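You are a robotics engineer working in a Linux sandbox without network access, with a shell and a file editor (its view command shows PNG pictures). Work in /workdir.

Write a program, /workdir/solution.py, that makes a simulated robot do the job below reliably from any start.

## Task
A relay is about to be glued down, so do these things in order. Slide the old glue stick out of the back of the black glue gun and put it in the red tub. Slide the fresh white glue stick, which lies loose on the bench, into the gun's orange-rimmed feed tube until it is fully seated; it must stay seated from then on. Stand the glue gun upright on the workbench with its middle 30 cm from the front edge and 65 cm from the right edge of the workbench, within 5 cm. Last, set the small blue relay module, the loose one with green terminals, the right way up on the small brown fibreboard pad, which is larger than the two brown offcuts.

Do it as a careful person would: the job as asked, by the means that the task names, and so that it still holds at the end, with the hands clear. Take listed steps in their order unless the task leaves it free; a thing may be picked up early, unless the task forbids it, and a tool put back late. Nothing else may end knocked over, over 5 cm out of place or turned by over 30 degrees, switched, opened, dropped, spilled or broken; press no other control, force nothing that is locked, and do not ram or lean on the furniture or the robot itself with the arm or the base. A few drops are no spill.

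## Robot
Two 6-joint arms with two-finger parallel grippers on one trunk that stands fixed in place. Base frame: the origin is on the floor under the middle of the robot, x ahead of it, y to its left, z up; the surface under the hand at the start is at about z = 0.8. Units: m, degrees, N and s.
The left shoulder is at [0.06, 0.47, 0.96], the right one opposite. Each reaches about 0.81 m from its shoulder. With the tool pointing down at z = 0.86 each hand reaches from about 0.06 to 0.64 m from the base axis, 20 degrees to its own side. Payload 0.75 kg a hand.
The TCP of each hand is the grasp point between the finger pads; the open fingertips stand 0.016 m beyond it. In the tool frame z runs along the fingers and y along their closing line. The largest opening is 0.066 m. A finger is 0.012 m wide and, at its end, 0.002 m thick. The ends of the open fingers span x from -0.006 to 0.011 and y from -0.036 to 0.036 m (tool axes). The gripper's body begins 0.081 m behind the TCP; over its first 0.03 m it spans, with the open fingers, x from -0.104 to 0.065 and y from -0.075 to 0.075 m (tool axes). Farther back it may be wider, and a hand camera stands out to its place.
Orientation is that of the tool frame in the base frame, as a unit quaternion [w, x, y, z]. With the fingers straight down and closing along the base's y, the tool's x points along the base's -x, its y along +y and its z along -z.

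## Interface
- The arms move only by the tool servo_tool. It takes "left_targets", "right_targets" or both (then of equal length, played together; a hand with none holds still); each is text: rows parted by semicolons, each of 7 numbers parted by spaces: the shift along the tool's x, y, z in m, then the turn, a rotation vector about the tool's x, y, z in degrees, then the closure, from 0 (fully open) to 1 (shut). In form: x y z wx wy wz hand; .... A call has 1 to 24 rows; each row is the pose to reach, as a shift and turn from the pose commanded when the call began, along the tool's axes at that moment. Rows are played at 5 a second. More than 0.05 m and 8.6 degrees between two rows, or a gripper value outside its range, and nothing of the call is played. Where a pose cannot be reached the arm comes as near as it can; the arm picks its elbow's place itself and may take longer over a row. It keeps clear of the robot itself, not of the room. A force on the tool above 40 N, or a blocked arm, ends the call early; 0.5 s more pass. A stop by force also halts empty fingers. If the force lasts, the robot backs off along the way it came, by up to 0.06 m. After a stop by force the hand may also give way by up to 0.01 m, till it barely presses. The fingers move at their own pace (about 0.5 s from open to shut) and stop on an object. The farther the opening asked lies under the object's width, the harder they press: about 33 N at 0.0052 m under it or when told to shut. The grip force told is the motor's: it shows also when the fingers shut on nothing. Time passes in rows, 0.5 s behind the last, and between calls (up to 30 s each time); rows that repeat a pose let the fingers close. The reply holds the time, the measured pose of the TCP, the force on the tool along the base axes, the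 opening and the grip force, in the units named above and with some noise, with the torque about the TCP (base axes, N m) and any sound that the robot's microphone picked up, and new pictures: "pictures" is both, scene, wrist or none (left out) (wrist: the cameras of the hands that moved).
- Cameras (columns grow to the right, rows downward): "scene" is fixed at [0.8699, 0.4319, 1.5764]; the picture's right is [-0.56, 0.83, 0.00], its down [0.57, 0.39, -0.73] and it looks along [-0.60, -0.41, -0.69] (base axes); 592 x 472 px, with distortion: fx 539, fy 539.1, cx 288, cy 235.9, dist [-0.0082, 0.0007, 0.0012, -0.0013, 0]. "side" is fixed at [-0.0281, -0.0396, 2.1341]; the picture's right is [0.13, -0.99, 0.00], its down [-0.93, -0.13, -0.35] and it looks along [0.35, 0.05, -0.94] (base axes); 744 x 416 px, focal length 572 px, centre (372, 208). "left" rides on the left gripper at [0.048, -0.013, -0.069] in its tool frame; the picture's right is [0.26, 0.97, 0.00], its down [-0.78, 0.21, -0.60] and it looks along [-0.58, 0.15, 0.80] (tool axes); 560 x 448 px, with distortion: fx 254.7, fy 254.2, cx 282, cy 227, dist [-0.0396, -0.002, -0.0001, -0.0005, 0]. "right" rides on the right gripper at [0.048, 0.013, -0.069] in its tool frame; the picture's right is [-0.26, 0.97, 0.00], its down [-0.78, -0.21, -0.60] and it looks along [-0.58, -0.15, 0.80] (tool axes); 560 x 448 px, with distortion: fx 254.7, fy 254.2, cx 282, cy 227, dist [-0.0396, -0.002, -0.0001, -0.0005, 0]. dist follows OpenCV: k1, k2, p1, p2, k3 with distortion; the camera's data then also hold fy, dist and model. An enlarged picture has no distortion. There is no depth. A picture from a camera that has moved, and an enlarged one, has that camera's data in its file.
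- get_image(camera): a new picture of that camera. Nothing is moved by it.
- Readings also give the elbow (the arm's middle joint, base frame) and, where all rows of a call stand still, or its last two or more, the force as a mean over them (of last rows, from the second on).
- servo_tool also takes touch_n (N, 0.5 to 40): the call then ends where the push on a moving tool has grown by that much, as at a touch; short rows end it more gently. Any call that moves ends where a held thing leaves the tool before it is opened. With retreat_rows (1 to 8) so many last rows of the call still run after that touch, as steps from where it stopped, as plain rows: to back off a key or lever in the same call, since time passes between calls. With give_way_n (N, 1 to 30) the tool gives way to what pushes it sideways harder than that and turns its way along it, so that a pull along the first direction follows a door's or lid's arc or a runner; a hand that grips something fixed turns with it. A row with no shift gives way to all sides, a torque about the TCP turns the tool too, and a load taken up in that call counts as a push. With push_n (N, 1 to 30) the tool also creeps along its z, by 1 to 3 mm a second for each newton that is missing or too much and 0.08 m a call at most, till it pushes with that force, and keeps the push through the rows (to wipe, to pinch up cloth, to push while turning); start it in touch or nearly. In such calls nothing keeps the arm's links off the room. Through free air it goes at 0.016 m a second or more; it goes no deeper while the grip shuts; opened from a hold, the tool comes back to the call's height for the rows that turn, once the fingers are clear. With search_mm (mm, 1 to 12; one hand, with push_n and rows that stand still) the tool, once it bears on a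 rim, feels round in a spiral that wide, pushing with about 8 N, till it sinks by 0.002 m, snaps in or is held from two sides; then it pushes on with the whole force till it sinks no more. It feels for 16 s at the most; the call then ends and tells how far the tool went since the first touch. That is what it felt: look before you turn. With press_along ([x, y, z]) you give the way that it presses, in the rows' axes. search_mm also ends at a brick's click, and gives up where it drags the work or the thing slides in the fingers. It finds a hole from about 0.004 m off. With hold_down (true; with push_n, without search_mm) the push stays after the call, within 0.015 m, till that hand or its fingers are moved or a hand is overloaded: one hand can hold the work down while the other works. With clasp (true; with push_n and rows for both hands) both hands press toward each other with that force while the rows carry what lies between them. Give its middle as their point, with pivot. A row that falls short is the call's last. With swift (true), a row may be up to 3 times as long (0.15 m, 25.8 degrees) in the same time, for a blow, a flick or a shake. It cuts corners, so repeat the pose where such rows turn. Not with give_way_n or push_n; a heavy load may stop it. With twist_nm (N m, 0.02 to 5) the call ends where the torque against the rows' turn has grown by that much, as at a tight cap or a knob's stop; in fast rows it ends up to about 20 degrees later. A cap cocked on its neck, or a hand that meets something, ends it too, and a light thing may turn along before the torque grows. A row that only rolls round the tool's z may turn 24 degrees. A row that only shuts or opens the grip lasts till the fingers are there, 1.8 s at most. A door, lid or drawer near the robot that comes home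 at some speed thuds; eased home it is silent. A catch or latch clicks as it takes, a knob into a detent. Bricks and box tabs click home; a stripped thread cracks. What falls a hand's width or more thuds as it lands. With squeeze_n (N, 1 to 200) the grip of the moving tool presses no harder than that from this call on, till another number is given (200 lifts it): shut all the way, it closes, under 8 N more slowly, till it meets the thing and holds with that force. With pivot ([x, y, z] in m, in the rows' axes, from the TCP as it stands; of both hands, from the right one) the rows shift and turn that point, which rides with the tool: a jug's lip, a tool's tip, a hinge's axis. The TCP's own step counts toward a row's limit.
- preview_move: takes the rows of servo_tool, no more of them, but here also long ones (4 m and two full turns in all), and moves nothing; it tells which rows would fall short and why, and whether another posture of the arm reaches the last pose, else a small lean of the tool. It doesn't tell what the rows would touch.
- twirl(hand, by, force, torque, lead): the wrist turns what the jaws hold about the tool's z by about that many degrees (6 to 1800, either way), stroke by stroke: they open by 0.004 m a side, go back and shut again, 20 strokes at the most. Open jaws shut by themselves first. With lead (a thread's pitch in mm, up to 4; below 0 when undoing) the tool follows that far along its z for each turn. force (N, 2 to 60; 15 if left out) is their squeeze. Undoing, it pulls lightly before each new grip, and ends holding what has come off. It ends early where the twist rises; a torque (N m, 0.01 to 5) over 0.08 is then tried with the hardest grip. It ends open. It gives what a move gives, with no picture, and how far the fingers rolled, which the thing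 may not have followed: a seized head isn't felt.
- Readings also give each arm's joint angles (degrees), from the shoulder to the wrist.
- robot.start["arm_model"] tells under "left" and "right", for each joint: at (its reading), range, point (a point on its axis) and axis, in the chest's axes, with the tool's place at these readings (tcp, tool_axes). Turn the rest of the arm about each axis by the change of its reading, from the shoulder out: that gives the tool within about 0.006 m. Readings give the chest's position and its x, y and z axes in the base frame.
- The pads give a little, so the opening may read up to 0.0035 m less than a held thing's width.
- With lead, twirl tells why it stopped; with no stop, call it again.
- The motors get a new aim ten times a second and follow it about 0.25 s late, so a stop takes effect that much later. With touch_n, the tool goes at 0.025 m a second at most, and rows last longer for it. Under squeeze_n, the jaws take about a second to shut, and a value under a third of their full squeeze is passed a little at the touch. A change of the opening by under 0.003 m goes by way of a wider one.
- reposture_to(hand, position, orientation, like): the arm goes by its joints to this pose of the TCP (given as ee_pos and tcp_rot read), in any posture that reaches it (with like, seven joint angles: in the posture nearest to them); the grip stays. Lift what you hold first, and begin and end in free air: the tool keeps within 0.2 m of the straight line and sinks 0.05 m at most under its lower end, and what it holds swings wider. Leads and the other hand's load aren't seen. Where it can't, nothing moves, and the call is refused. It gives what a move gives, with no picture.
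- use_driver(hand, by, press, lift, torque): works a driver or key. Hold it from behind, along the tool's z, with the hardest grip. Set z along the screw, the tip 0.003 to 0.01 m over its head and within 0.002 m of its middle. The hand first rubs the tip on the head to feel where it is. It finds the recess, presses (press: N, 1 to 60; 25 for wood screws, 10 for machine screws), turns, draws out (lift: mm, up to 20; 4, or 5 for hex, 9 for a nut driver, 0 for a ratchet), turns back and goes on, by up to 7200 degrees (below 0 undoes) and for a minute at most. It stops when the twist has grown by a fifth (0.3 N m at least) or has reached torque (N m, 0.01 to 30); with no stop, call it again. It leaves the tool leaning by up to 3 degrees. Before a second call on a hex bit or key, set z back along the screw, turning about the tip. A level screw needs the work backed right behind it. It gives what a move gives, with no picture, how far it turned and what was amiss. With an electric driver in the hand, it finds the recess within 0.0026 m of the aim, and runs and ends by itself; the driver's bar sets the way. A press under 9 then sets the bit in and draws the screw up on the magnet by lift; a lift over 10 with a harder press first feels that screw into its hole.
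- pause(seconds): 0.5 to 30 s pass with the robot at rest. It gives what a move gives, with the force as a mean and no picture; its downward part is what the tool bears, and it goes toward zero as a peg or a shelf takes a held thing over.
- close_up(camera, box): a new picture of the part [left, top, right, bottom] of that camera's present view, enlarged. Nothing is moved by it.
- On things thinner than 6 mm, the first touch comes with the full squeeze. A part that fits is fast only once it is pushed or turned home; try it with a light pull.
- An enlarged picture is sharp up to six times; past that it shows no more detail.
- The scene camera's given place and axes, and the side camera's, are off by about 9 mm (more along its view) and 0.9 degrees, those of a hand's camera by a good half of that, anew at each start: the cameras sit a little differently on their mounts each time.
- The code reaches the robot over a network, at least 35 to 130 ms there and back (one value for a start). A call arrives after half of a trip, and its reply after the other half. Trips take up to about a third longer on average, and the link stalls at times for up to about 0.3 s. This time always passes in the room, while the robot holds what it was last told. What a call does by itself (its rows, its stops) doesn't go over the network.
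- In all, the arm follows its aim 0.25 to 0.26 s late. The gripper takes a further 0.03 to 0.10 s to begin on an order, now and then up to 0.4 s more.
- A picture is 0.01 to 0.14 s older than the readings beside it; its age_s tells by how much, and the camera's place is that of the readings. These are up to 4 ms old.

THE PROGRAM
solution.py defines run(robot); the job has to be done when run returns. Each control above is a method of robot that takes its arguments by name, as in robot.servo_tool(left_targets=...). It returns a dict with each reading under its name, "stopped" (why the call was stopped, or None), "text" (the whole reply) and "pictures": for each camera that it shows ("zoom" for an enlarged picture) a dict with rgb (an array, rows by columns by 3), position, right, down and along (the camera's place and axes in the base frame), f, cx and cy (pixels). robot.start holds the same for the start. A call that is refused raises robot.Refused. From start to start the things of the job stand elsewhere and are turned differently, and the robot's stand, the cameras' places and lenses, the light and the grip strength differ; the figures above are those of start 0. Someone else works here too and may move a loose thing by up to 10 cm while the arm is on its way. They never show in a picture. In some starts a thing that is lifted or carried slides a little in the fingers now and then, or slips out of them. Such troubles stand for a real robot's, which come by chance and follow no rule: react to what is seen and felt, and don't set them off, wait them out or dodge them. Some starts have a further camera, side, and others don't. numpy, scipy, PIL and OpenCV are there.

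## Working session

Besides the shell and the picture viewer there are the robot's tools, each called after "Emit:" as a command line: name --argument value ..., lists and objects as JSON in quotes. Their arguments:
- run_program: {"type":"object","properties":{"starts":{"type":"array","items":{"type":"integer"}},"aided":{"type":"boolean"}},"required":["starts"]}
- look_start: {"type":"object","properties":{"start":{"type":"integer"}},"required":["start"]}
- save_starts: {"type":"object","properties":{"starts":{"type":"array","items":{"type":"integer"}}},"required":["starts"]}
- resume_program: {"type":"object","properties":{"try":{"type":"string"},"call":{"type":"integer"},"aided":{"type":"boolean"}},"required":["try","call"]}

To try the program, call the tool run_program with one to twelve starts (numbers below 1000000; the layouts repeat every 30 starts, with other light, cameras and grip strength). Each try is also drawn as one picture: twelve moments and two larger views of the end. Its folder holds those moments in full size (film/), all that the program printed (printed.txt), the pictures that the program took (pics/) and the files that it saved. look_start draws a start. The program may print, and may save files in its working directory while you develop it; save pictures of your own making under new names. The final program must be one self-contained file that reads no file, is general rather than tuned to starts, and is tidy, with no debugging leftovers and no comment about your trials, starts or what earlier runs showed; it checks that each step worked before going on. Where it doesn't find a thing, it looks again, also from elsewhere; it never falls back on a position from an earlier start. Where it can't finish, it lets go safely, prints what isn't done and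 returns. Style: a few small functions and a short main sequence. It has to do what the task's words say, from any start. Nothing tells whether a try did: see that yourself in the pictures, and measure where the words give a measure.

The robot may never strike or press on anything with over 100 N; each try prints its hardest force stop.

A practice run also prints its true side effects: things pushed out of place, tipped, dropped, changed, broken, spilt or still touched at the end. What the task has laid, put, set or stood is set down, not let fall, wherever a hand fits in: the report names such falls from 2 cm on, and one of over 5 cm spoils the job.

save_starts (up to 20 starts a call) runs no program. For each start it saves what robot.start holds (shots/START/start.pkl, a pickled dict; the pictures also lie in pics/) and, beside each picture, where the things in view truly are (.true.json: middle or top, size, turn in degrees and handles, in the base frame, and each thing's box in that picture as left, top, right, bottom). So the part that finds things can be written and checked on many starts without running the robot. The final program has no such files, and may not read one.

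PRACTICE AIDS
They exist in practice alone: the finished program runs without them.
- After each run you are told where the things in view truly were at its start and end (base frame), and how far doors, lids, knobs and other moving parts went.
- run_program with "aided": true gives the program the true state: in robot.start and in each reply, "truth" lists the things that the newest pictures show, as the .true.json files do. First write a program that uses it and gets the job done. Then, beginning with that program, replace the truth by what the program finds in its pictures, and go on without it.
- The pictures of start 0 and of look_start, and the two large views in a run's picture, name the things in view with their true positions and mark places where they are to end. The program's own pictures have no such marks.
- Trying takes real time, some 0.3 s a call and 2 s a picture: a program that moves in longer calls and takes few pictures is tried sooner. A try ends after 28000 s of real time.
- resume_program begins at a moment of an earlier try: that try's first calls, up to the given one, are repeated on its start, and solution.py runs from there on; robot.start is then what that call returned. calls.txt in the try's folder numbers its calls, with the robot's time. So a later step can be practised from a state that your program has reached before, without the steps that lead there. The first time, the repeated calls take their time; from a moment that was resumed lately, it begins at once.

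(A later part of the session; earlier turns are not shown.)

Emit:
run_program --starts '[8,10,11,12,13,14,15,16]' --aided true

```text
start 8: the program ran to its end; ended at 622 s after 359 calls; force stops 0; side effects: none; picture: runs/022_start8/film.png
truly, at the start (base frame, m): hot glue stick middle [0.621, 0.046, 0.904], turned 113.0 degrees; spent cell tub middle [0.314, -0.297, 0.82], turned -92.0 degrees; hot glue stick middle [0.464, -0.044, 0.804], turned 113.0 degrees; glue gun feed tube top [0.608, 0.075, 0.866], turned -96.0 degrees; glue gun middle [0.619, 0.051, 0.86], turned 113.0 degrees; workbench middle [0.67, 0.16, 0.4], turned -90.0 degrees; relay module middle [0.366, 0.039, 0.808], turned -67.0 degrees; fibreboard mounting pad middle [0.424, 0.189, 0.803], turned -90.0 degrees; fan test button middle [0.538, 0.198, 0.825], slid to -0.0 (shut 0.0, open 0.002); speed dial middle [0.538, 0.255, 0.829], turned to 0.0 degrees (shut 0.0, open 240.0); charge switch middle [0.538, 0.305, 0.824], turned to -12.0 degrees (shut -12.0, open 12.0); red motor wire middle [0.607, 0.193, 0.838]; test button middle [0.566, -0.289, 0.823], slid to -0.0 (shut 0.0, open 0.002); glue gun trigger middle [0.618, 0.052, 0.839], turned to -0.0 degrees (shut 0.0, open 16.0); cell tester middle [0.58, -0.26, 0.815], turned -90.0 degrees; battery board middle [0.59, 0.235, 0.822], turned -90.0 degrees
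truly, at the end (base frame, m): hot glue stick middle [0.31, -0.299, 0.806], turned -60.0 degrees; spent cell tub middle [0.315, -0.297, 0.82], turned -91.0 degrees; hot glue stick middle [0.519, -0.084, 0.903], turned 149.0 degrees; glue gun feed tube top [0.492, -0.068, 0.864], turned -60.0 degrees; glue gun middle [0.514, -0.082, 0.858], turned 149.0 degrees; workbench middle [0.67, 0.16, 0.4], turned -90.0 degrees; relay module middle [0.427, 0.188, 0.814], turned -60.0 degrees; fibreboard mounting pad middle [0.424, 0.189, 0.803], turned -90.0 degrees; cap middle [0.365, -0.55, 0.929], turned -90.0 degrees; bottle of rinse water middle [0.365, -0.55, 0.868], turned -90.0 degrees; flux cleaning toothbrush middle [0.275, -0.6, 0.808], turned -82.0 degrees; lab beaker middle [0.38, -0.655, 0.847], turned -90.0 degrees; fibreboard offcut middle [0.53, 0.5, 0.801], turned -20.0 degrees; speed dial middle [0.538, 0.255, 0.829], turned to 0.0 degrees (shut 0.0, open 240.0); test button middle [0.566, -0.289, 0.823], slid to -0.0 (shut 0.0, open 0.002)
truly, parts that move: fan test button slides from 0 (shut) to 2 (open) mm: -0 at the start, -0 to -0 on the way, -0 at the end; speed dial turns from 0 (shut) to 240 (open) degrees: 0 at the start, 0 to 0 on the way, 0 at the end; charge switch turns from -12 (shut) to 12 (open) degrees: -12 at the start, -12 to -12 on the way, -12 at the end; test button slides from 0 (shut) to 2 (open) mm: -0 at the start, -0 to -0 on the way, -0 at the end; glue gun trigger turns from 0 (shut) to 16 (open) degrees: -0 at the start, -0 to -0 on the way, -0 at the end; load switch turns from -12 (shut) to 12 (open) degrees: -12 at the start, -12 to -12 on the way, -12 at the end; tester bay spring slides from -2 (shut) to 1 (open) mm: -1.6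 at the start, -1.6 to -1.6 on the way, -1.6 at the end; centre holder bay spring slides from -2 (shut) to 1 (open) mm: -0.1 at the start, -0.1 to -0.1 on the way, -0.1 at the end

start 10: the program ran to its end; ended at 622 s after 353 calls; force stops 0; side effects: none; picture: runs/022_start10/film.png
truly, at the start (base frame, m): hot glue stick middle [0.671, 0.096, 0.904], turned 113.0 degrees; spent cell tub middle [0.491, -0.232, 0.82], turned 136.0 degrees; hot glue stick middle [0.462, -0.021, 0.804], turned -97.0 degrees; glue gun feed tube top [0.658, 0.125, 0.866], turned -96.0 degrees; glue gun middle [0.669, 0.101, 0.86], turned 113.0 degrees; workbench middle [0.72, 0.21, 0.4], turned -90.0 degrees; relay module middle [0.328, 0.042, 0.808], turned -12.0 degrees; fibreboard mounting pad middle [0.404, 0.218, 0.803], turned 151.0 degrees; test button middle [0.616, -0.239, 0.823], slid to -0.0 (shut 0.0, open 0.002); cell tester middle [0.63, -0.21, 0.815], turned -90.0 degrees; cap middle [0.415, -0.5, 0.929], turned -90.0 degrees; bottle of rinse water middle [0.415, -0.5, 0.868], turned -90.0 degrees; fan test button middle [0.588, 0.248, 0.825], slid to -0.0 (shut 0.0, open 0.002)
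truly, at the end (base frame, m): hot glue stick middle [0.488, -0.228, 0.806], turned -77.0 degrees; spent cell tub middle [0.491, -0.232, 0.82], turned 136.0 degrees; hot glue stick middle [0.567, -0.033, 0.903], turned -28.0 degrees; glue gun feed tube top [0.539, -0.019, 0.864], turned -57.0 degrees; glue gun middle [0.562, -0.031, 0.858], turned 152.0 degrees; workbench middle [0.72, 0.21, 0.4], turned -90.0 degrees; relay module middle [0.405, 0.216, 0.814], turned 2.0 degrees; fibreboard mounting pad middle [0.404, 0.218, 0.803], turned 151.0 degrees; cap middle [0.415, -0.5, 0.929], turned -90.0 degrees; bottle of rinse water middle [0.415, -0.5, 0.868], turned -90.0 degrees; flux cleaning toothbrush middle [0.325, -0.55, 0.808], turned -82.0 degrees; lab beaker middle [0.43, -0.605, 0.847], turned -90.0 degrees; load switch middle [0.588, 0.4, 0.824], turned to -12.0 degrees (shut -12.0, open 12.0)
truly, parts that move: test button slides from 0 (shut) to 2 (open) mm: -0 at the start, -0 to -0 on the way, -0 at the end; fan test button slides from 0 (shut) to 2 (open) mm: -0 at the start, -0 to -0 on the way, -0 at the end; load switch turns from -12 (shut) to 12 (open) degrees: -12 at the start, -12 to -12 on the way, -12 at the end; charge switch turns from -12 (shut) to 12 (open) degrees: -12 at the start, -12 to -12 on the way, -12 at the end; speed dial turns from 0 (shut) to 240 (open) degrees: 0 at the start, 0 to 0 on the way, 0 at the end; glue gun trigger turns from 0 (shut) to 16 (open) degrees: -0 at the start, -0 to -0 on the way, -0 at the end; tester bay spring slides from -2 (shut) to 1 (open) mm: -1.6 at the start, -1.6 to -1.6 on the way, -1.6 at the end; centre holder bay spring slides from -2 (shut) to 1 (open) mm: -0.1 at the start, -0.1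 to -0.1 on the way, -0.1 at the end

start 11: the program ran to its end; ended at 529 s after 310 calls; force stops 0; side effects: none; picture: runs/022_start11/film.png
truly, at the start (base frame, m): hot glue stick middle [0.621, 0.046, 0.904], turned 113.0 degrees; spent cell tub middle [0.297, -0.237, 0.82], turned -66.0 degrees; hot glue stick middle [0.428, -0.122, 0.804], turned -22.0 degrees; glue gun feed tube top [0.608, 0.075, 0.866], turned -96.0 degrees; glue gun middle [0.619, 0.051, 0.86], turned 113.0 degrees; workbench middle [0.67, 0.16, 0.4], turned -90.0 degrees; relay module middle [0.348, -0.02, 0.808], turned -178.0 degrees; fibreboard mounting pad middle [0.417, 0.108, 0.803], turned -112.0 degrees; fan test button middle [0.538, 0.198, 0.825], slid to -0.0 (shut 0.0, open 0.002); speed dial middle [0.538, 0.255, 0.829], turned to 0.0 degrees (shut 0.0, open 240.0); charge switch middle [0.538, 0.305, 0.824], turned to -12.0 degrees (shut -12.0, open 12.0); red motor wire middle [0.607, 0.193, 0.838]; battery board middle [0.59, 0.235, 0.822], turned -90.0 degrees; glue gun trigger middle [0.618, 0.052, 0.839], turned to -0.0 degrees (shut 0.0, open 16.0); load switch middle [0.538, 0.35, 0.824], turned to -12.0 degrees (shut -12.0, open 12.0); black battery wire middle [0.626, 0.198, 0.831]
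truly, at the end (base frame, m): hot glue stick middle [0.295, -0.239, 0.806], turned 83.0 degrees; spent cell tub middle [0.297, -0.237, 0.82], turned -66.0 degrees; hot glue stick middle [0.513, -0.08, 0.903], turned 156.0 degrees; glue gun feed tube top [0.485, -0.067, 0.864], turned -54.0 degrees; glue gun middle [0.509, -0.078, 0.858], turned 155.0 degrees; workbench middle [0.67, 0.16, 0.4], turned -90.0 degrees; relay module middle [0.416, 0.108, 0.814], turned -96.0 degrees; fibreboard mounting pad middle [0.417, 0.108, 0.803], turned -111.0 degrees; cap middle [0.365, -0.55, 0.929], turned -90.0 degrees; bottle of rinse water middle [0.365, -0.55, 0.868], turned -90.0 degrees; flux cleaning toothbrush middle [0.275, -0.6, 0.808], turned -82.0 degrees; lab beaker middle [0.38, -0.655, 0.847], turned -90.0 degrees; fibreboard offcut middle [0.53, 0.5, 0.801], turned -20.0 degrees; load switch middle [0.538, 0.35, 0.824], turned to -12.0 degrees (shut -12.0, open 12.0); charge switch middle [0.538, 0.305, 0.824], turned to -12.0 degrees (shut -12.0, open 12.0); test button middle [0.566, -0.289, 0.823], slid to -0.0 (shut 0.0, open 0.002)
truly, parts that move: fan test button slides from 0 (shut) to 2 (open) mm: -0 at the start, -0 to -0 on the way, -0 at the end; speed dial turns from 0 (shut) to 240 (open) degrees: 0 at the start, 0 to 0 on the way, 0 at the end; charge switch turns from -12 (shut) to 12 (open) degrees: -12 at the start, -12 to -12 on the way, -12 at the end; glue gun trigger turns from 0 (shut) to 16 (open) degrees: -0 at the start, -0 to -0 on the way, -0 at the end; load switch turns from -12 (shut) to 12 (open) degrees: -12 at the start, -12 to -12 on the way, -12 at the end; test button slides from 0 (shut) to 2 (open) mm: -0 at the start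, -0 to -0 on the way, -0 at the end; tester bay spring slides from -2 (shut) to 1 (open) mm: -1.6 at the start, -1.6 to -1.6 on the way, -1.6 at the end; centre holder bay spring slides from -2 (shut) to 1 (open) mm: -0.1 at the start, -0.1 to -0.1 on the way, -0.1 at the end

start 12: the program ran to its end; ended at 554 s after 315 calls; force stops 0; side effects: none; picture: runs/022_start12/film.png
truly, at the start (base frame, m): hot glue stick middle [0.621, 0.096, 0.904], turned 113.0 degrees; spent cell tub middle [0.369, -0.212, 0.82], turned 32.0 degrees; hot glue stick middle [0.318, 0.0, 0.804], turned 173.0 degrees; glue gun feed tube top [0.608, 0.125, 0.866], turned -96.0 degrees; glue gun middle [0.619, 0.101, 0.86], turned 113.0 degrees; workbench middle [0.67, 0.21, 0.4], turned -90.0 degrees; relay module middle [0.312, 0.068, 0.808], turned 43.0 degrees; fibreboard mounting pad middle [0.352, 0.266, 0.803], turned 30.0 degrees; fan test button middle [0.538, 0.248, 0.825], slid to -0.0 (shut 0.0, open 0.002); speed dial middle [0.538, 0.305, 0.829], turned to 0.0 degrees (shut 0.0, open 240.0); red motor wire middle [0.607, 0.243, 0.838]; glue gun trigger middle [0.618, 0.102, 0.839], turned to -0.0 degrees (shut 0.0, open 16.0); charge switch middle [0.538, 0.355, 0.824], turned to -12.0 degrees (shut -12.0, open 12.0); battery board middle [0.59, 0.285, 0.822], turned -90.0 degrees; black battery wire middle [0.626, 0.248, 0.831]; lithium cell with the torn sleeve middle [0.626, 0.176, 0.814], turned 92.0 degrees
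truly, at the end (base frame, m): hot glue stick middle [0.37, -0.202, 0.806], turned -1.0 degrees; spent cell tub middle [0.369, -0.212, 0.82], turned 32.0 degrees; hot glue stick middle [0.515, -0.038, 0.903], turned -12.0 degrees; glue gun feed tube top [0.484, -0.031, 0.864], turned -42.0 degrees; glue gun middle [0.51, -0.037, 0.858], turned 167.0 degrees; workbench middle [0.67, 0.21, 0.4], turned -90.0 degrees; relay module middle [0.353, 0.266, 0.814], turned 30.0 degrees; fibreboard mounting pad middle [0.352, 0.266, 0.803], turned 30.0 degrees; cap middle [0.365, -0.5, 0.929], turned -90.0 degrees; bottle of rinse water middle [0.365, -0.5, 0.868], turned -90.0 degrees; flux cleaning toothbrush middle [0.275, -0.55, 0.808], turned -82.0 degrees; lab beaker middle [0.38, -0.605, 0.847], turned -90.0 degrees; load switch middle [0.538, 0.4, 0.824], turned to -12.0 degrees (shut -12.0, open 12.0); charge switch middle [0.538, 0.355, 0.824], turned to -12.0 degrees (shut -12.0, open 12.0); fibreboard offcut middle [0.53, 0.55, 0.801], turned -20.0 degrees; speed dial middle [0.538, 0.305, 0.829], turned to 0.0 degrees (shut 0.0, open 240.0)
truly, parts that move: fan test button slides from 0 (shut) to 2 (open) mm: -0 at the start, -0 to -0 on the way, -0 at the end; speed dial turns from 0 (shut) to 240 (open) degrees: 0 at the start, 0 to 0 on the way, 0 at the end; glue gun trigger turns from 0 (shut) to 16 (open) degrees: -0 at the start, -0 to -0 on the way, -0 at the end; charge switch turns from -12 (shut) to 12 (open) degrees: -12 at the start, -12 to -12 on the way, -12 at the end; load switch turns from -12 (shut) to 12 (open) degrees: -12 at the start, -12 to -12 on the way, -12 at the end; test button slides from 0 (shut) to 2 (open) mm: -0 at the start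, -0 to -0 on the way, -0 at the end; back holder bay spring slides from -2 (shut) to 1 (open) mm: -0.1 at the start, -0.1 to -0.1 on the way, -0.1 at the end; tester bay spring slides from -2 (shut) to 1 (open) mm: -1.6 at the start, -1.6 to -1.6 on the way, -1.6 at the end

start 13: the program ran to its end; ended at 607 s after 346 calls; force stops 0; side effects: none; picture: runs/022_start13/film.png
truly, at the start (base frame, m): hot glue stick middle [0.621, 0.096, 0.904], turned 113.0 degrees; spent cell tub middle [0.432, -0.221, 0.82], turned 27.0 degrees; hot glue stick middle [0.323, -0.025, 0.804], turned -80.0 degrees; glue gun feed tube top [0.608, 0.125, 0.866], turned -96.0 degrees; glue gun middle [0.619, 0.101, 0.86], turned 113.0 degrees; workbench middle [0.67, 0.21, 0.4], turned -90.0 degrees; relay module middle [0.374, -0.082, 0.808], turned -11.0 degrees; fibreboard mounting pad middle [0.424, 0.239, 0.803], turned 13.0 degrees; fan test button middle [0.538, 0.248, 0.825], slid to -0.0 (shut 0.0, open 0.002); speed dial middle [0.538, 0.305, 0.829], turned to 0.0 degrees (shut 0.0, open 240.0); red motor wire middle [0.607, 0.243, 0.838]; charge switch middle [0.538, 0.355, 0.824], turned to -12.0 degrees (shut -12.0, open 12.0); test button middle [0.566, -0.239, 0.823], slid to -0.0 (shut 0.0, open 0.002); glue gun trigger middle [0.618, 0.102, 0.839], turned to -0.0 degrees (shut 0.0, open 16.0); cell tester middle [0.58, -0.21, 0.815], turned -90.0 degrees; battery board middle [0.59, 0.285, 0.822], turned -90.0 degrees
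truly, at the end (base frame, m): hot glue stick middle [0.432, -0.217, 0.806], turned 175.0 degrees; spent cell tub middle [0.432, -0.221, 0.82], turned 27.0 degrees; hot glue stick middle [0.513, -0.038, 0.903], turned 146.0 degrees; glue gun feed tube top [0.487, -0.02, 0.864], turned -64.0 degrees; glue gun middle [0.509, -0.035, 0.858], turned 145.0 degrees; workbench middle [0.67, 0.21, 0.4], turned -90.0 degrees; relay module middle [0.422, 0.239, 0.814], turned -31.0 degrees; fibreboard mounting pad middle [0.424, 0.239, 0.803], turned 13.0 degrees; cap middle [0.365, -0.5, 0.929], turned -90.0 degrees; bottle of rinse water middle [0.365, -0.5, 0.868], turned -90.0 degrees; flux cleaning toothbrush middle [0.275, -0.55, 0.808], turned -82.0 degrees; lab beaker middle [0.38, -0.605, 0.847], turned -90.0 degrees; load switch middle [0.538, 0.4, 0.824], turned to -12.0 degrees (shut -12.0, open 12.0); charge switch middle [0.538, 0.355, 0.824], turned to -12.0 degrees (shut -12.0, open 12.0); fibreboard offcut middle [0.53, 0.55, 0.801], turned -20.0 degrees; speed dial middle [0.538, 0.305, 0.829], turned to 0.0 degrees (shut 0.0, open 240.0)
truly, parts that move: fan test button slides from 0 (shut) to 2 (open) mm: -0 at the start, -0 to -0 on the way, -0 at the end; speed dial turns from 0 (shut) to 240 (open) degrees: 0 at the start, 0 to 0 on the way, 0 at the end; charge switch turns from -12 (shut) to 12 (open) degrees: -12 at the start, -12 to -12 on the way, -12 at the end; test button slides from 0 (shut) to 2 (open) mm: -0 at the start, -0 to -0 on the way, -0 at the end; glue gun trigger turns from 0 (shut) to 16 (open) degrees: -0 at the start, -0 to -0 on the way, -0 at the end; tester bay spring slides from -2 (shut) to 1 (open) mm: -1.6 at the start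, -1.6 to -1.6 on the way, -1.6 at the end; back holder bay spring slides from -2 (shut) to 1 (open) mm: -0.1 at the start, -0.1 to -0.1 on the way, -0.1 at the end; load switch turns from -12 (shut) to 12 (open) degrees: -12 at the start, -12 to -12 on the way, -12 at the end

start 14: the program ran to its end; ended at 600 s after 346 calls; force stops 0; side effects: none; picture: runs/022_start14/film.png
truly, at the start (base frame, m): hot glue stick middle [0.671, 0.146, 0.904], turned 113.0 degrees; spent cell tub middle [0.45, -0.174, 0.82], turned 71.0 degrees; hot glue stick middle [0.38, 0.045, 0.804], turned 174.0 degrees; glue gun feed tube top [0.658, 0.175, 0.866], turned -96.0 degrees; glue gun middle [0.669, 0.151, 0.86], turned 113.0 degrees; workbench middle [0.72, 0.26, 0.4], turned -90.0 degrees; relay module middle [0.286, 0.028, 0.808], turned 72.0 degrees; fibreboard mounting pad middle [0.358, 0.312, 0.803], turned -113.0 degrees; cap middle [0.415, -0.45, 0.929], turned -90.0 degrees; test button middle [0.616, -0.189, 0.823], slid to -0.0 (shut 0.0, open 0.002); fan test button middle [0.588, 0.298, 0.825], slid to -0.0 (shut 0.0, open 0.002); cell tester middle [0.629, -0.16, 0.815], turned -90.0 degrees; bottle of rinse water middle [0.415, -0.45, 0.868], turned -90.0 degrees; speed dial middle [0.588, 0.355, 0.829], turned to 0.0 degrees (shut 0.0, open 240.0)
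truly, at the end (base frame, m): hot glue stick middle [0.456, -0.174, 0.806], turned 104.0 degrees; spent cell tub middle [0.45, -0.173, 0.82], turned 71.0 degrees; hot glue stick middle [0.565, 0.014, 0.903], turned -29.0 degrees; glue gun feed tube top [0.538, 0.03, 0.864], turned -58.0 degrees; glue gun middle [0.561, 0.017, 0.858], turned 150.0 degrees; workbench middle [0.72, 0.26, 0.4], turned -90.0 degrees; relay module middle [0.361, 0.312, 0.814], turned -158.0 degrees; fibreboard mounting pad middle [0.358, 0.312, 0.803], turned -113.0 degrees; cap middle [0.415, -0.45, 0.929], turned -90.0 degrees; bottle of rinse water middle [0.415, -0.45, 0.868], turned -90.0 degrees; flux cleaning toothbrush middle [0.325, -0.5, 0.808], turned -82.0 degrees; lab beaker middle [0.43, -0.555, 0.847], turned -90.0 degrees; load switch middle [0.588, 0.45, 0.824], turned to -12.0 degrees (shut -12.0, open 12.0); charge switch middle [0.588, 0.405, 0.824], turned to -12.0 degrees (shut -12.0, open 12.0); speed dial middle [0.588, 0.355, 0.829], turned to 0.0 degrees (shut 0.0, open 240.0)
truly, parts that move: test button slides from 0 (shut) to 2 (open) mm: -0 at the start, -0 to -0 on the way, -0 at the end; fan test button slides from 0 (shut) to 2 (open) mm: -0 at the start, -0 to -0 on the way, -0 at the end; speed dial turns from 0 (shut) to 240 (open) degrees: 0 at the start, 0 to 0 on the way, 0 at the end; load switch turns from -12 (shut) to 12 (open) degrees: -12 at the start, -12 to -12 on the way, -12 at the end; charge switch turns from -12 (shut) to 12 (open) degrees: -12 at the start, -12 to -12 on the way, -12 at the end; glue gun trigger turns from 0 (shut) to 16 (open) degrees: -0 at the start, -0 to -0 on the way, -0 at the end; tester bay spring slides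 from -2 (shut) to 1 (open) mm: -1.6 at the start, -1.6 to -1.6 on the way, -1.6 at the end; front holder bay spring slides from -2 (shut) to 1 (open) mm: -0.1 at the start, -0.1 to -0.1 on the way, -0.1 at the end

start 15: the program ran to its end; ended at 620 s after 369 calls; force stops 0; side effects: none; picture: runs/022_start15/film.png
truly, at the start (base frame, m): hot glue stick middle [0.621, 0.096, 0.904], turned 113.0 degrees; spent cell tub middle [0.413, -0.206, 0.82], turned 25.0 degrees; hot glue stick middle [0.33, 0.007, 0.804], turned 84.0 degrees; glue gun feed tube top [0.608, 0.125, 0.866], turned -96.0 degrees; glue gun middle [0.619, 0.101, 0.86], turned 113.0 degrees; workbench middle [0.67, 0.21, 0.4], turned -90.0 degrees; relay module middle [0.276, 0.026, 0.808], turned 29.0 degrees; fibreboard mounting pad middle [0.351, 0.182, 0.803], turned 32.0 degrees; fan test button middle [0.538, 0.248, 0.825], slid to -0.0 (shut 0.0, open 0.002); speed dial middle [0.538, 0.305, 0.829], turned to 0.0 degrees (shut 0.0, open 240.0); charge switch middle [0.538, 0.355, 0.824], turned to -12.0 degrees (shut -12.0, open 12.0); red motor wire middle [0.607, 0.243, 0.838]; glue gun trigger middle [0.618, 0.102, 0.839], turned to -0.0 degrees (shut 0.0, open 16.0); battery board middle [0.59, 0.285, 0.822], turned -90.0 degrees; black battery wire middle [0.626, 0.247, 0.831]; black current sensor link wire middle [0.612, 0.24, 0.81]
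truly, at the end (base frame, m): hot glue stick middle [0.415, -0.207, 0.806], turned 174.0 degrees; spent cell tub middle [0.413, -0.206, 0.82], turned 25.0 degrees; hot glue stick middle [0.515, -0.033, 0.903], turned 149.0 degrees; glue gun feed tube top [0.488, -0.018, 0.864], turned -59.0 degrees; glue gun middle [0.511, -0.031, 0.858], turned 150.0 degrees; workbench middle [0.67, 0.21, 0.4], turned -90.0 degrees; relay module middle [0.352, 0.182, 0.814], turned -13.0 degrees; fibreboard mounting pad middle [0.351, 0.182, 0.803], turned 32.0 degrees; cap middle [0.365, -0.5, 0.929], turned -90.0 degrees; bottle of rinse water middle [0.365, -0.5, 0.868], turned -90.0 degrees; flux cleaning toothbrush middle [0.275, -0.55, 0.808], turned -82.0 degrees; lab beaker middle [0.38, -0.605, 0.847], turned -90.0 degrees; load switch middle [0.538, 0.4, 0.824], turned to -12.0 degrees (shut -12.0, open 12.0); charge switch middle [0.538, 0.355, 0.824], turned to -12.0 degrees (shut -12.0, open 12.0); fibreboard offcut middle [0.53, 0.55, 0.801], turned -20.0 degrees; speed dial middle [0.538, 0.305, 0.829], turned to 0.0 degrees (shut 0.0, open 240.0)
truly, parts that move: fan test button slides from 0 (shut) to 2 (open) mm: -0 at the start, -0 to -0 on the way, -0 at the end; speed dial turns from 0 (shut) to 240 (open) degrees: 0 at the start, 0 to 0 on the way, 0 at the end; charge switch turns from -12 (shut) to 12 (open) degrees: -12 at the start, -12 to -12 on the way, -12 at the end; glue gun trigger turns from 0 (shut) to 16 (open) degrees: -0 at the start, -0 to -0 on the way, -0 at the end; test button slides from 0 (shut) to 2 (open) mm: -0 at the start, -0 to -0 on the way, -0 at the end; load switch turns from -12 (shut) to 12 (open) degrees: -12 at the start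, -12 to -12 on the way, -12 at the end; tester bay spring slides from -2 (shut) to 1 (open) mm: -1.6 at the start, -1.6 to -1.6 on the way, -1.6 at the end; back holder bay spring slides from -2 (shut) to 1 (open) mm: -0.1 at the start, -0.1 to -0.1 on the way, -0.1 at the end

start 16: the program ran to its end; ended at 658 s after 378 calls; force stops 0; side effects: none; picture: runs/022_start16/film.png
truly, at the start (base frame, m): hot glue stick middle [0.621, 0.146, 0.904], turned 113.0 degrees; spent cell tub middle [0.402, -0.215, 0.82], turned 121.0 degrees; hot glue stick middle [0.46, 0.02, 0.804], turned -81.0 degrees; glue gun feed tube top [0.608, 0.175, 0.866], turned -96.0 degrees; glue gun middle [0.619, 0.151, 0.86], turned 113.0 degrees; workbench middle [0.67, 0.26, 0.4], turned -90.0 degrees; relay module middle [0.383, 0.102, 0.808], turned -23.0 degrees; fibreboard mounting pad middle [0.421, 0.285, 0.803], turned -97.0 degrees; fan test button middle [0.538, 0.298, 0.825], slid to -0.0 (shut 0.0, open 0.002); speed dial middle [0.538, 0.355, 0.829], turned to 0.0 degrees (shut 0.0, open 240.0); red motor wire middle [0.607, 0.293, 0.838]; glue gun trigger middle [0.618, 0.152, 0.839], turned to -0.0 degrees (shut 0.0, open 16.0); charge switch middle [0.538, 0.405, 0.824], turned to -12.0 degrees (shut -12.0, open 12.0); battery board middle [0.59, 0.335, 0.822], turned -90.0 degrees; black battery wire middle [0.626, 0.298, 0.831]; lithium cell with the torn sleeve middle [0.626, 0.226, 0.814], turned 92.0 degrees
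truly, at the end (base frame, m): hot glue stick middle [0.403, -0.217, 0.806], turned 89.0 degrees; spent cell tub middle [0.402, -0.215, 0.82], turned 121.0 degrees; hot glue stick middle [0.511, 0.02, 0.903], turned 147.0 degrees; glue gun feed tube top [0.485, 0.037, 0.864], turned -62.0 degrees; glue gun middle [0.507, 0.022, 0.858], turned 147.0 degrees; workbench middle [0.67, 0.26, 0.4], turned -90.0 degrees; relay module middle [0.421, 0.286, 0.814], turned 8.0 degrees; fibreboard mounting pad middle [0.421, 0.285, 0.803], turned -97.0 degrees; cap middle [0.365, -0.45, 0.929], turned -90.0 degrees; bottle of rinse water middle [0.365, -0.45, 0.868], turned -90.0 degrees; lab beaker middle [0.38, -0.555, 0.847], turned -90.0 degrees; flux cleaning toothbrush middle [0.275, -0.5, 0.808], turned -82.0 degrees; load switch middle [0.538, 0.45, 0.824], turned to -12.0 degrees (shut -12.0, open 12.0); charge switch middle [0.538, 0.405, 0.824], turned to -12.0 degrees (shut -12.0, open 12.0); speed dial middle [0.538, 0.355, 0.829], turned to 0.0 degrees (shut 0.0, open 240.0); fan test button middle [0.538, 0.298, 0.825], slid to -0.0 (shut 0.0, open 0.002)
truly, parts that move: fan test button slides from 0 (shut) to 2 (open) mm: -0 at the start, -0 to -0 on the way, -0 at the end; speed dial turns from 0 (shut) to 240 (open) degrees: 0 at the start, 0 to 0 on the way, 0 at the end; glue gun trigger turns from 0 (shut) to 16 (open) degrees: -0 at the start, -0 to -0 on the way, -0 at the end; charge switch turns from -12 (shut) to 12 (open) degrees: -12 at the start, -12 to -12 on the way, -12 at the end; test button slides from 0 (shut) to 2 (open) mm: -0 at the start, -0 to -0 on the way, -0 at the end; load switch turns from -12 (shut) to 12 (open) degrees: -12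 at the start, -12 to -12 on the way, -12 at the end; tester bay spring slides from -2 (shut) to 1 (open) mm: -1.6 at the start, -1.6 to -1.6 on the way, -1.6 at the end; front holder bay spring slides from -2 (shut) to 1 (open) mm: -0.1 at the start, -0.1 to -0.1 on the way, -0.1 at the end
178 While trying to slide the fresh stick into the feed tube until it is seated: the fresh stick is no longer where it was
```

```bash
cd /workdir && ls && cat mk.sh && wc -l src/*.py && cat src/a_head.py src/b_arm.py
```

```text
__pycache__
dev
mk.sh
mont.py
mp.py
old
old2
pics
runs
shots
show.py
solution.py
src
start0
v.png
v1.png
v2.png
# mk.sh [peek|nopeek] [experiment]
cat src/*.py $2 dev/spy.py > solution.py
[ "$1" = nopeek ] && sed -i 's/^PEEK = True/PEEK = False/' solution.py
python -m py_compile solution.py
  124 src/a_head.py
  242 src/b_arm.py
  179 src/c_things.py
   51 src/d_sight.py
  529 src/e_job.py
 1125 total
"""Swap the glue gun's stick, stand the gun at its place and set the relay on the pad.

Poses are 4x4 matrices in the base frame; lengths are metres and angles degrees.
"""
import itertools
from collections import namedtuple

import cv2
import numpy as np
from numpy.linalg import inv, norm
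from scipy import ndimage
from scipy.optimize import least_squares, minimize
from scipy.spatial import cKDTree
from scipy.spatial.transform import Rotation

BENCH = 0.8
OVERHEAD = 0.97


class Trouble(Exception):
    """A step did not work."""


# ---------------------------------------------------------------- geometry

def unit(v):
    return v / norm(v, axis=-1, keepdims=True)


def xyz(x, y, z):
    return np.stack(np.broadcast_arrays(x, y, z), -1).astype(float)


def shift(x=0, y=0, z=0):
    step = xyz(x, y, z)
    poses = np.zeros(step.shape[:-1] + (4, 4)) + np.eye(4)
    poses[..., :3, 3] = step
    return poses


def spin(x=0, y=0, z=0):
    turn = xyz(x, y, z)
    poses = shift(0 * turn[..., 0])
    poses[..., :3, :3] = Rotation.from_rotvec(turn.reshape(-1, 3), degrees=True).as_matrix().reshape(*turn.shape, 3)
    return poses


def every(*choices):
    """All the products of one pose from each choice."""
    poses = np.eye(4)
    for choice in choices:
        poses = poses.reshape(-1, 1, 4, 4) @ choice
    return poses.reshape(-1, 4, 4)


def place(pose):
    return pose[..., :3, 3]


def angles(pose):
    return Rotation.from_matrix(pose[..., :3, :3]).as_rotvec(degrees=True)


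def posed(pose, points):
    return points @ pose[..., :3, :3].swapaxes(-1, -2) + (place(pose) if pose.ndim == 2 else place(pose)[..., None, :])


def bearing(v):
    return np.degrees(np.arctan2(v[..., 1], v[..., 0]))


def between(start, end, share):
    """The pose at that share of the straight way from start to end."""
    return shift(*(share * place(end - start)).T) @ start @ spin(*(share * angles(inv(start) @ end)).T)


def ramp(value, low, high):
    return np.clip((value - low) / (high - low), 0, 1)


class View:
    """A white-balanced picture, with the poses of its camera and of the fingers before it."""

    def __init__(self, picture, hand, mount, white, opening):
        self.hand, self.camera, self.opening = hand, hand @ mount, opening
        self.rgb = np.float32(np.minimum(picture["rgb"] / white, 255 / np.max(white)))
        self.focal = np.array([picture["f"], picture.get("fy", picture["f"])])
        self.centre = np.array([picture["cx"], picture["cy"]])
        self.dist, self.layers = picture.get("dist", [0, 0]), {}

    def stretch(self, flat):
        square = np.sum(flat ** 2, -1, keepdims=True)
        return 1 + self.dist[0] * square + self.dist[1] * square ** 2

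    def pixels(self, points):
        local = posed(inv(self.camera), points)
        flat = np.clip(local[..., :2] / np.maximum(local[..., 2:], 1e-3), -1.5, 1.5)
        return flat * self.stretch(flat) * self.focal + self.centre

    def rays(self, pixels):
        flat = bent = (pixels - self.centre) / self.focal
        for _ in range(6):
            flat = bent / self.stretch(flat)
        return unit(xyz(*flat.T, 1))

    def sees(self, points):
        """Which points are in the picture and not behind the fingers."""
        eye = posed(inv(self.hand), place(self.camera))
        ray = posed(inv(self.hand), points) - eye
        near, far = (eye + ray * (x - eye[0]) / np.minimum(ray[..., :1], -1e-6) for x in (0.014, -0.008))
        free = (near[..., 2] > 0.019) | (np.maximum(abs(near[..., 1]), abs(far[..., 1])) < self.opening / 2 - 0.003)
        return free & np.all(abs(2 * self.pixels(points) / self.rgb.shape[1::-1] - 1) < 0.99, -1)

    def layer(self, tint):
        """The picture's colours, or how well they match a tint."""
        if tint not in self.layers:
            smooth = cv2.GaussianBlur(self.rgb, None, 0.7)
            self.layers[tint] = np.float32(tint(*cv2.split(cv2.cvtColor(smooth, cv2.COLOR_RGB2HSV)))) if tint else smooth
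        return self.layers[tint]

    def sample(self, points, tint=None):
        return cv2.remap(self.layer(tint), np.float32(self.pixels(points)), None, cv2.INTER_LINEAR)


# ---------------------------------------------------------------- arms

UPPER_ARM, FOREARM, HAND, ELBOW_CRANK, FULL_OPENING = 0.30585, 0.3, 0.2, 11.23, 0.066
JOINTS = [0, 1, 3, 4, 5, 6]
FINGERTIPS = np.array([[0.008, -0.0338, 0.0158], [0.008, 0.0338, 0.0158]])
# How far each joint trails its order: degrees, and degrees per metre of the hand's leverage on it.
FRICTION, LEVER_FRICTION = np.array([0.13, 0.4, 0.42, 0.15, 0.15, 0.1]), np.array([0, 1.45, 0, 0, 0, 0])
SAG = np.array([0, 2.8, 1.0, 2.4, 1.0, 0])


def hand_points(opening):
    """Points on the fingers, the gripper's body and its camera housing, in the tool frame."""
    fingers = [(x * (1 + 1.2 * back), side * (opening / 2 + 0.002 + 0.035 * back), 0.016 - 0.07 * back)
               for back in (0, 0.2, 0.45, 0.7, 1) for x in (-0.006, 0.011) for side in (-1, 1)]
    body = itertools.product((-0.03, 0.02, 0.065), np.linspace(-0.075, 0.075, 5), (-0.081, -0.115))
    housing = itertools.product((-0.104, -0.07), (-0.022, 0.022), (-0.081, -0.115))
    return np.array([*fingers, *body, *housing])


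def camera_pose(picture):
    axes = np.column_stack([picture["right"], picture["down"], picture["along"]])
    return shift(*picture["position"]) @ spin(*angles(axes))


class Arm:
    """One arm with its hand camera, moved by way of its joint angles."""

    def __init__(self, robot, side):
        self.robot, self.side, self.sign = robot, side, 1 if side == "left" else -1
        model, self.picture = robot.start["arm_model"][side], robot.start["pictures"][side]
        self.shoulder = np.add(robot.start["chest position"], model["point"][1]).round(3)
        self.limits = np.array(model["range"])[JOINTS].T
        self.order = np.array(model["at"])[JOINTS]
        self.offsets, self.white, self.closure = np.zeros(6), 255.0, 0.0
        self.other = self.load = self.held = None
        self.read(robot.start)
        self.told_mount = self.mount = inv(self.pose) @ camera_pose(self.picture)

    def links(self, q):
        """The frames behind the waist, shoulder, elbow, forearm twist, wrist bend and at the TCP."""
        waist, shoulder, elbow, twist, bend, roll = np.transpose(q)
        return list(itertools.accumulate([
            shift(*self.shoulder) @ spin(z=-self.sign * waist), spin(y=shoulder + ELBOW_CRANK),
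            shift(z=UPPER_ARM) @ spin(y=elbow - ELBOW_CRANK), spin(z=-self.sign * twist),
            shift(z=FOREARM) @ spin(y=bend), shift(z=HAND) @ spin(z=-self.sign * roll)], np.matmul))

    def forward(self, q):
        return self.links(q)[-1]

    def inverse(self, pose):
        span = place(pose @ shift(z=-HAND)) - self.shoulder
        yaw, length = bearing(span), norm(span, axis=-1)
        rise = np.degrees(np.arcsin(span[..., 2] / length))
        lift, drop = (np.degrees(np.arccos(np.clip((a * a + length ** 2 - b * b) / (2 * a * length), -1, 1)))
                      for a, b in [(UPPER_ARM, FOREARM), (FOREARM, UPPER_ARM)])
        wrist = spin(y=rise - drop - 90) @ spin(z=-yaw) @ pose
        twist, roll = bearing(wrist[..., 2]), bearing(wrist[..., 2, :2] * [-1, 1])
        bend = np.degrees(np.arccos(np.clip(wrist[..., 2, 2], -1, 1)))
        return np.stack([-self.sign * yaw, 90 - rise - lift - ELBOW_CRANK, lift + drop + ELBOW_CRANK,
                         -self.sign * twist, bend, -self.sign * roll], -1)

    def strain(self, poses):
        """Zero in an easy posture; it grows toward a joint limit, a straight elbow or a straight wrist."""
        q = self.inverse(poses)
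        room = np.minimum(q - np.maximum(self.limits[0] + 10, [-90, -90, 40, -110, 15, -180]), self.limits[1] - 10 - q)
        return np.where(room.min(-1) > 0, np.sum(2 * ramp(room, 30, 0) ** 2, -1), np.inf)

    def hull(self):
        """Points on the hand and on its load, in the tool frame."""
        return np.vstack([hand_points(self.width), *(posed(self.held, self.load.points[::5]) if self.load else [])])

    def body(self, q):
        """Points on the forearm, the hand and its load at these joint angles."""
        _, _, elbow, _, wrist, hand = self.links(q)
        line = xyz(0, 0, np.linspace(0, FOREARM, 9))
        return np.concatenate([posed(elbow, line), posed(wrist, line[:3]), posed(hand, self.hull())], -2)

    def levers(self, q):
        links = self.links(q)
        return np.stack([np.cross(link[..., :3, axis], place(links[-1] - link))[..., 2]
                         for link, axis in zip(links, (2, 1, 1, 2, 1, 2))], -1) * [1, 1, 1, -self.sign, 1, 1]

    def resting(self, q):
        """The order that holds the arm at these joint angles."""
        return q - self.offsets + SAG * self.levers(q)

    def friction(self, q):
        return FRICTION + LEVER_FRICTION * abs(self.levers(q))

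    def read(self, reply):
        self.width = reply[self.side + "_width"]
        self.force = reply[self.side + "_wrist_force"]  # DEV
        told = self.forward(np.array(reply[self.side + "_joint angles"])[JOINTS])
        told[:3, 3] = reply[self.side + "_ee_pos"]
        self.q = self.inverse(told) + self.offsets
        self.pose = self.forward(self.q)

    def joints_of(self, picture):
        return self.inverse(camera_pose(picture) @ inv(self.told_mount))

    def view(self, picture):
        return View(picture, self.forward(self.joints_of(picture) + self.offsets), self.mount, self.white, self.width)

    def sight(self, distance):
        """The pose, in the tool frame, so far along the camera's clear line of sight past the fingers."""
        return shift(*place(self.mount)) @ spin(y=-14) @ shift(z=distance)

    def shoot(self):
        return self.robot.get_image(camera=self.side)["pictures"][self.side]

    def zoom(self, point, span):
        """An enlarged view of so many metres round a point."""
        whole = View(self.picture, self.pose, self.mount, self.white, self.width)
        size = np.array(whole.rgb.shape[1::-1])
        half = size / 2 * np.clip(span / norm(point - place(whole.camera)) * whole.focal[1] / size[1], 0.17, 0.95)
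        middle = np.clip(whole.pixels(point), half, size - half)
        box = [int(v) for v in np.r_[middle - half, middle + half]]
        return self.view(self.robot.close_up(camera=self.side, box=box)["pictures"]["zoom"])

    def play(self, orders):
        for first in range(0, len(orders), 24):
            part = np.array(orders[first:first + 24])
            steps = inv(self.forward(self.order)) @ self.forward(part)
            rows = np.c_[place(steps), angles(steps), np.full(len(part), self.closure)]
            text = ";".join(" ".join(f"{v:.6f}" for v in row) for row in rows)
            reply = self.robot.servo_tool(**{self.side + "_targets": text})
            self.read(reply)
            self.order = self.resting(self.q) if reply["stopped"] else part[-1]
            if reply["stopped"]:
                raise Trouble(f"the {self.side} arm was stopped: {reply['stopped']}")
            if self.load and not self.holding():
                raise Trouble(f"the {self.load.name} is not in the fingers")

    def ease(self, order):
        self.play(np.linspace(self.order, order, 5)[1:])

    def holding(self):
        return bool(self.load) and abs(self.width / self.load.grip.width - 1) < 0.6

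    def anchor(self):
        """Order the present pose outright, so that the pose from which rows count is known exactly."""
        order = self.resting(self.q)
        pose = self.forward(order)
        self.read(self.robot.reposture_to(
            hand=self.side, position=place(pose).tolist(), like=np.insert(order, 2, 0).tolist(),
            orientation=Rotation.from_matrix(pose[:3, :3]).as_quat(scalar_first=True).tolist()))
        self.order = order

    def fingers(self, opening):
        self.closure = max(1 - opening / FULL_OPENING, 0)
        self.ease(self.order)

    def travel(self, pose):
        """Swing to a pose, with the hand and its load raised over everything on the way."""
        way = np.linspace(self.q, self.inverse(pose), 20)
        way = np.vstack([way[0], way, way[-1]])
        points = self.hull()
        for _ in range(4):
            way[1:-1, 1] -= 100 * np.maximum(OVERHEAD - posed(self.forward(way[1:-1]), points)[..., 2].min(1), 0)
        way = np.vstack([self.order, self.resting(way)])
        poses = self.forward(way)
        steps = inv(poses[:-1]) @ poses[1:]
        rows = np.r_[0, np.cumsum(np.maximum(norm(place(steps), axis=1) / 0.04, norm(angles(steps), axis=1) / 7.5))]
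        times = np.r_[np.arange(0.5, rows[-1] - 0.3), rows[-1] + np.array([-0.3, 0, 0])]
        self.play(np.transpose([np.interp(times, rows, joint) for joint in way.T]))

    def leads(self, way):
        """How far each joint's order must run ahead along a way to overcome its friction."""
        return self.friction(way) * np.clip(np.gradient(way, axis=0) * min(len(way), 4) / 0.1, -1, 1)

    def line(self, pose, step):
        length = max(norm(place(pose - self.pose)), 0.004 * norm(angles(inv(self.pose) @ pose)))
        return between(self.pose, pose, np.linspace(0, 1, int(length / step) + 2)[:, None])

    def glide(self, pose, speed=0.05):
        """Go straight to a pose."""
        way = self.inverse(self.line(pose, speed / 5))
        rest, leads = self.resting(way), self.leads(way)
        self.play([*(rest + leads), *[rest[-1] + leads[-1]] * 2, rest[-1]])

    def creep(self, pose, step=0.004, point=np.zeros(3)):
        """Edge toward a pose, steering a point of the tool frame along its line, unless something holds it back."""
        poses, bias = self.line(pose, step), np.zeros(3)
        ahead = unit(posed(pose, point) - posed(self.pose, point))
        for aim, lead in zip(poses[1:], self.leads(self.inverse(poses))):
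            self.ease(self.resting(self.inverse(shift(*bias) @ aim)) + lead)
            miss = posed(aim, point) - posed(self.pose, point)
            bias += 0.4 * miss
            if miss @ ahead > 0.008:
                break
        say("   creep", step, "miss", miss * 1000, "bias", bias * 1000, "left", place(pose - self.pose) * 1000, self.force)
        self.ease(self.resting(self.q))


def matches(views):
    """Features that two pictures share: both pictures' numbers and both rays in camera axes."""
    sift, found = cv2.SIFT_create(contrastThreshold=0.02, enable_precise_upscale=True), []
    features = [sift.detectAndCompute(np.uint8(255 * view.rgb.mean(2) / view.rgb.max()), None) for view in views]
    rays = [view.rays(np.array([key.pt for key in keys])) for view, (keys, _) in zip(views, features)]
    for i, j in itertools.combinations(range(len(views)), 2):
        pairs = cv2.BFMatcher().knnMatch(features[i][1], features[j][1], 2)
        found += [(i, j, rays[i][a.queryIdx], rays[j][a.trainIdx]) for a, b in pairs if a.distance < 0.7 * b.distance]
    return map(np.array, zip(*[f for f in found if norm(f[2] - f[3]) > 0.02]))


def fingertips(arm, pictures):
    """Rays, in camera axes, to the near corners of the open fingertips, which are dark in every picture."""
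    brightest = np.max([picture["rgb"] for picture in pictures], 0).mean(2) / arm.white.mean()
    pixels = np.argwhere(ndimage.median_filter(brightest, 3) < 0.55)[:, ::-1]
    view = arm.view(pictures[0])
    sides = np.sign(pixels[:, 0] - view.pixels(place(view.hand))[0])
    return view.rays(np.array([min(pixels[sides == side], key=lambda p: 0.7 * side * p[0] + p[1]) for side in (-1, 1)]))


def calibrate(arms, shots):
    """Fit each arm's white point, joint offsets and camera mount so that all the pictures agree."""
    for arm in arms:
        colours = np.concatenate([picture["rgb"][::4, ::4].reshape(-1, 3) for picture in shots[arm]])
        colours = colours[colours.max(1) < 248]
        arm.white = np.median(colours[colours.mean(1) >= np.percentile(colours.mean(1), 70)], axis=0)
    first, second, ray1, ray2 = matches([arm.view(picture) for arm in arms for picture in shots[arm]])
    joints = {arm: np.array([arm.joints_of(picture) for picture in shots[arm]]) for arm in arms}
    tips = np.array([fingertips(arm, shots[arm]) for arm in arms])
    spread = np.array([0.8, 0.3, 0.4, 3, 2, 3, 0.003, 0.003, 0.006, 0.4, 0.4, 0.2])

    def misses(x, tolerance):
        for arm, error in zip(arms, x.reshape(2, 12) * spread):
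            arm.offsets, arm.mount = error[:6], arm.told_mount @ shift(*error[6:9]) @ spin(*error[9:])
        cameras = np.concatenate([arm.forward(joints[arm] + arm.offsets) @ arm.mount for arm in arms])
        base = unit(place(cameras[second] - cameras[first]))
        u, v = (np.einsum("nij,nj->ni", cameras[k, :3, :3], ray) for k, ray in [(first, ray1), (second, ray2)])
        miss = np.sum(base * np.cross(u, v), 1) / norm(np.c_[np.cross(base, u), np.cross(base, v)], axis=1)
        tips_miss = [unit(posed(inv(arm.mount), FINGERTIPS)) for arm in arms] - tips
        return np.r_[miss / np.hypot(miss, tolerance), tips_miss.ravel() / 0.004, x]

    x = np.zeros(24)
    for tolerance in (0.05, 0.015, 0.005, 0.002):
        x = least_squares(misses, x, args=(tolerance,), max_nfev=20).x
    global RES; RES = misses(x, 0.002)
    return np.sum(abs(misses(x, 0.002)[:len(first)]) < 0.7)
```

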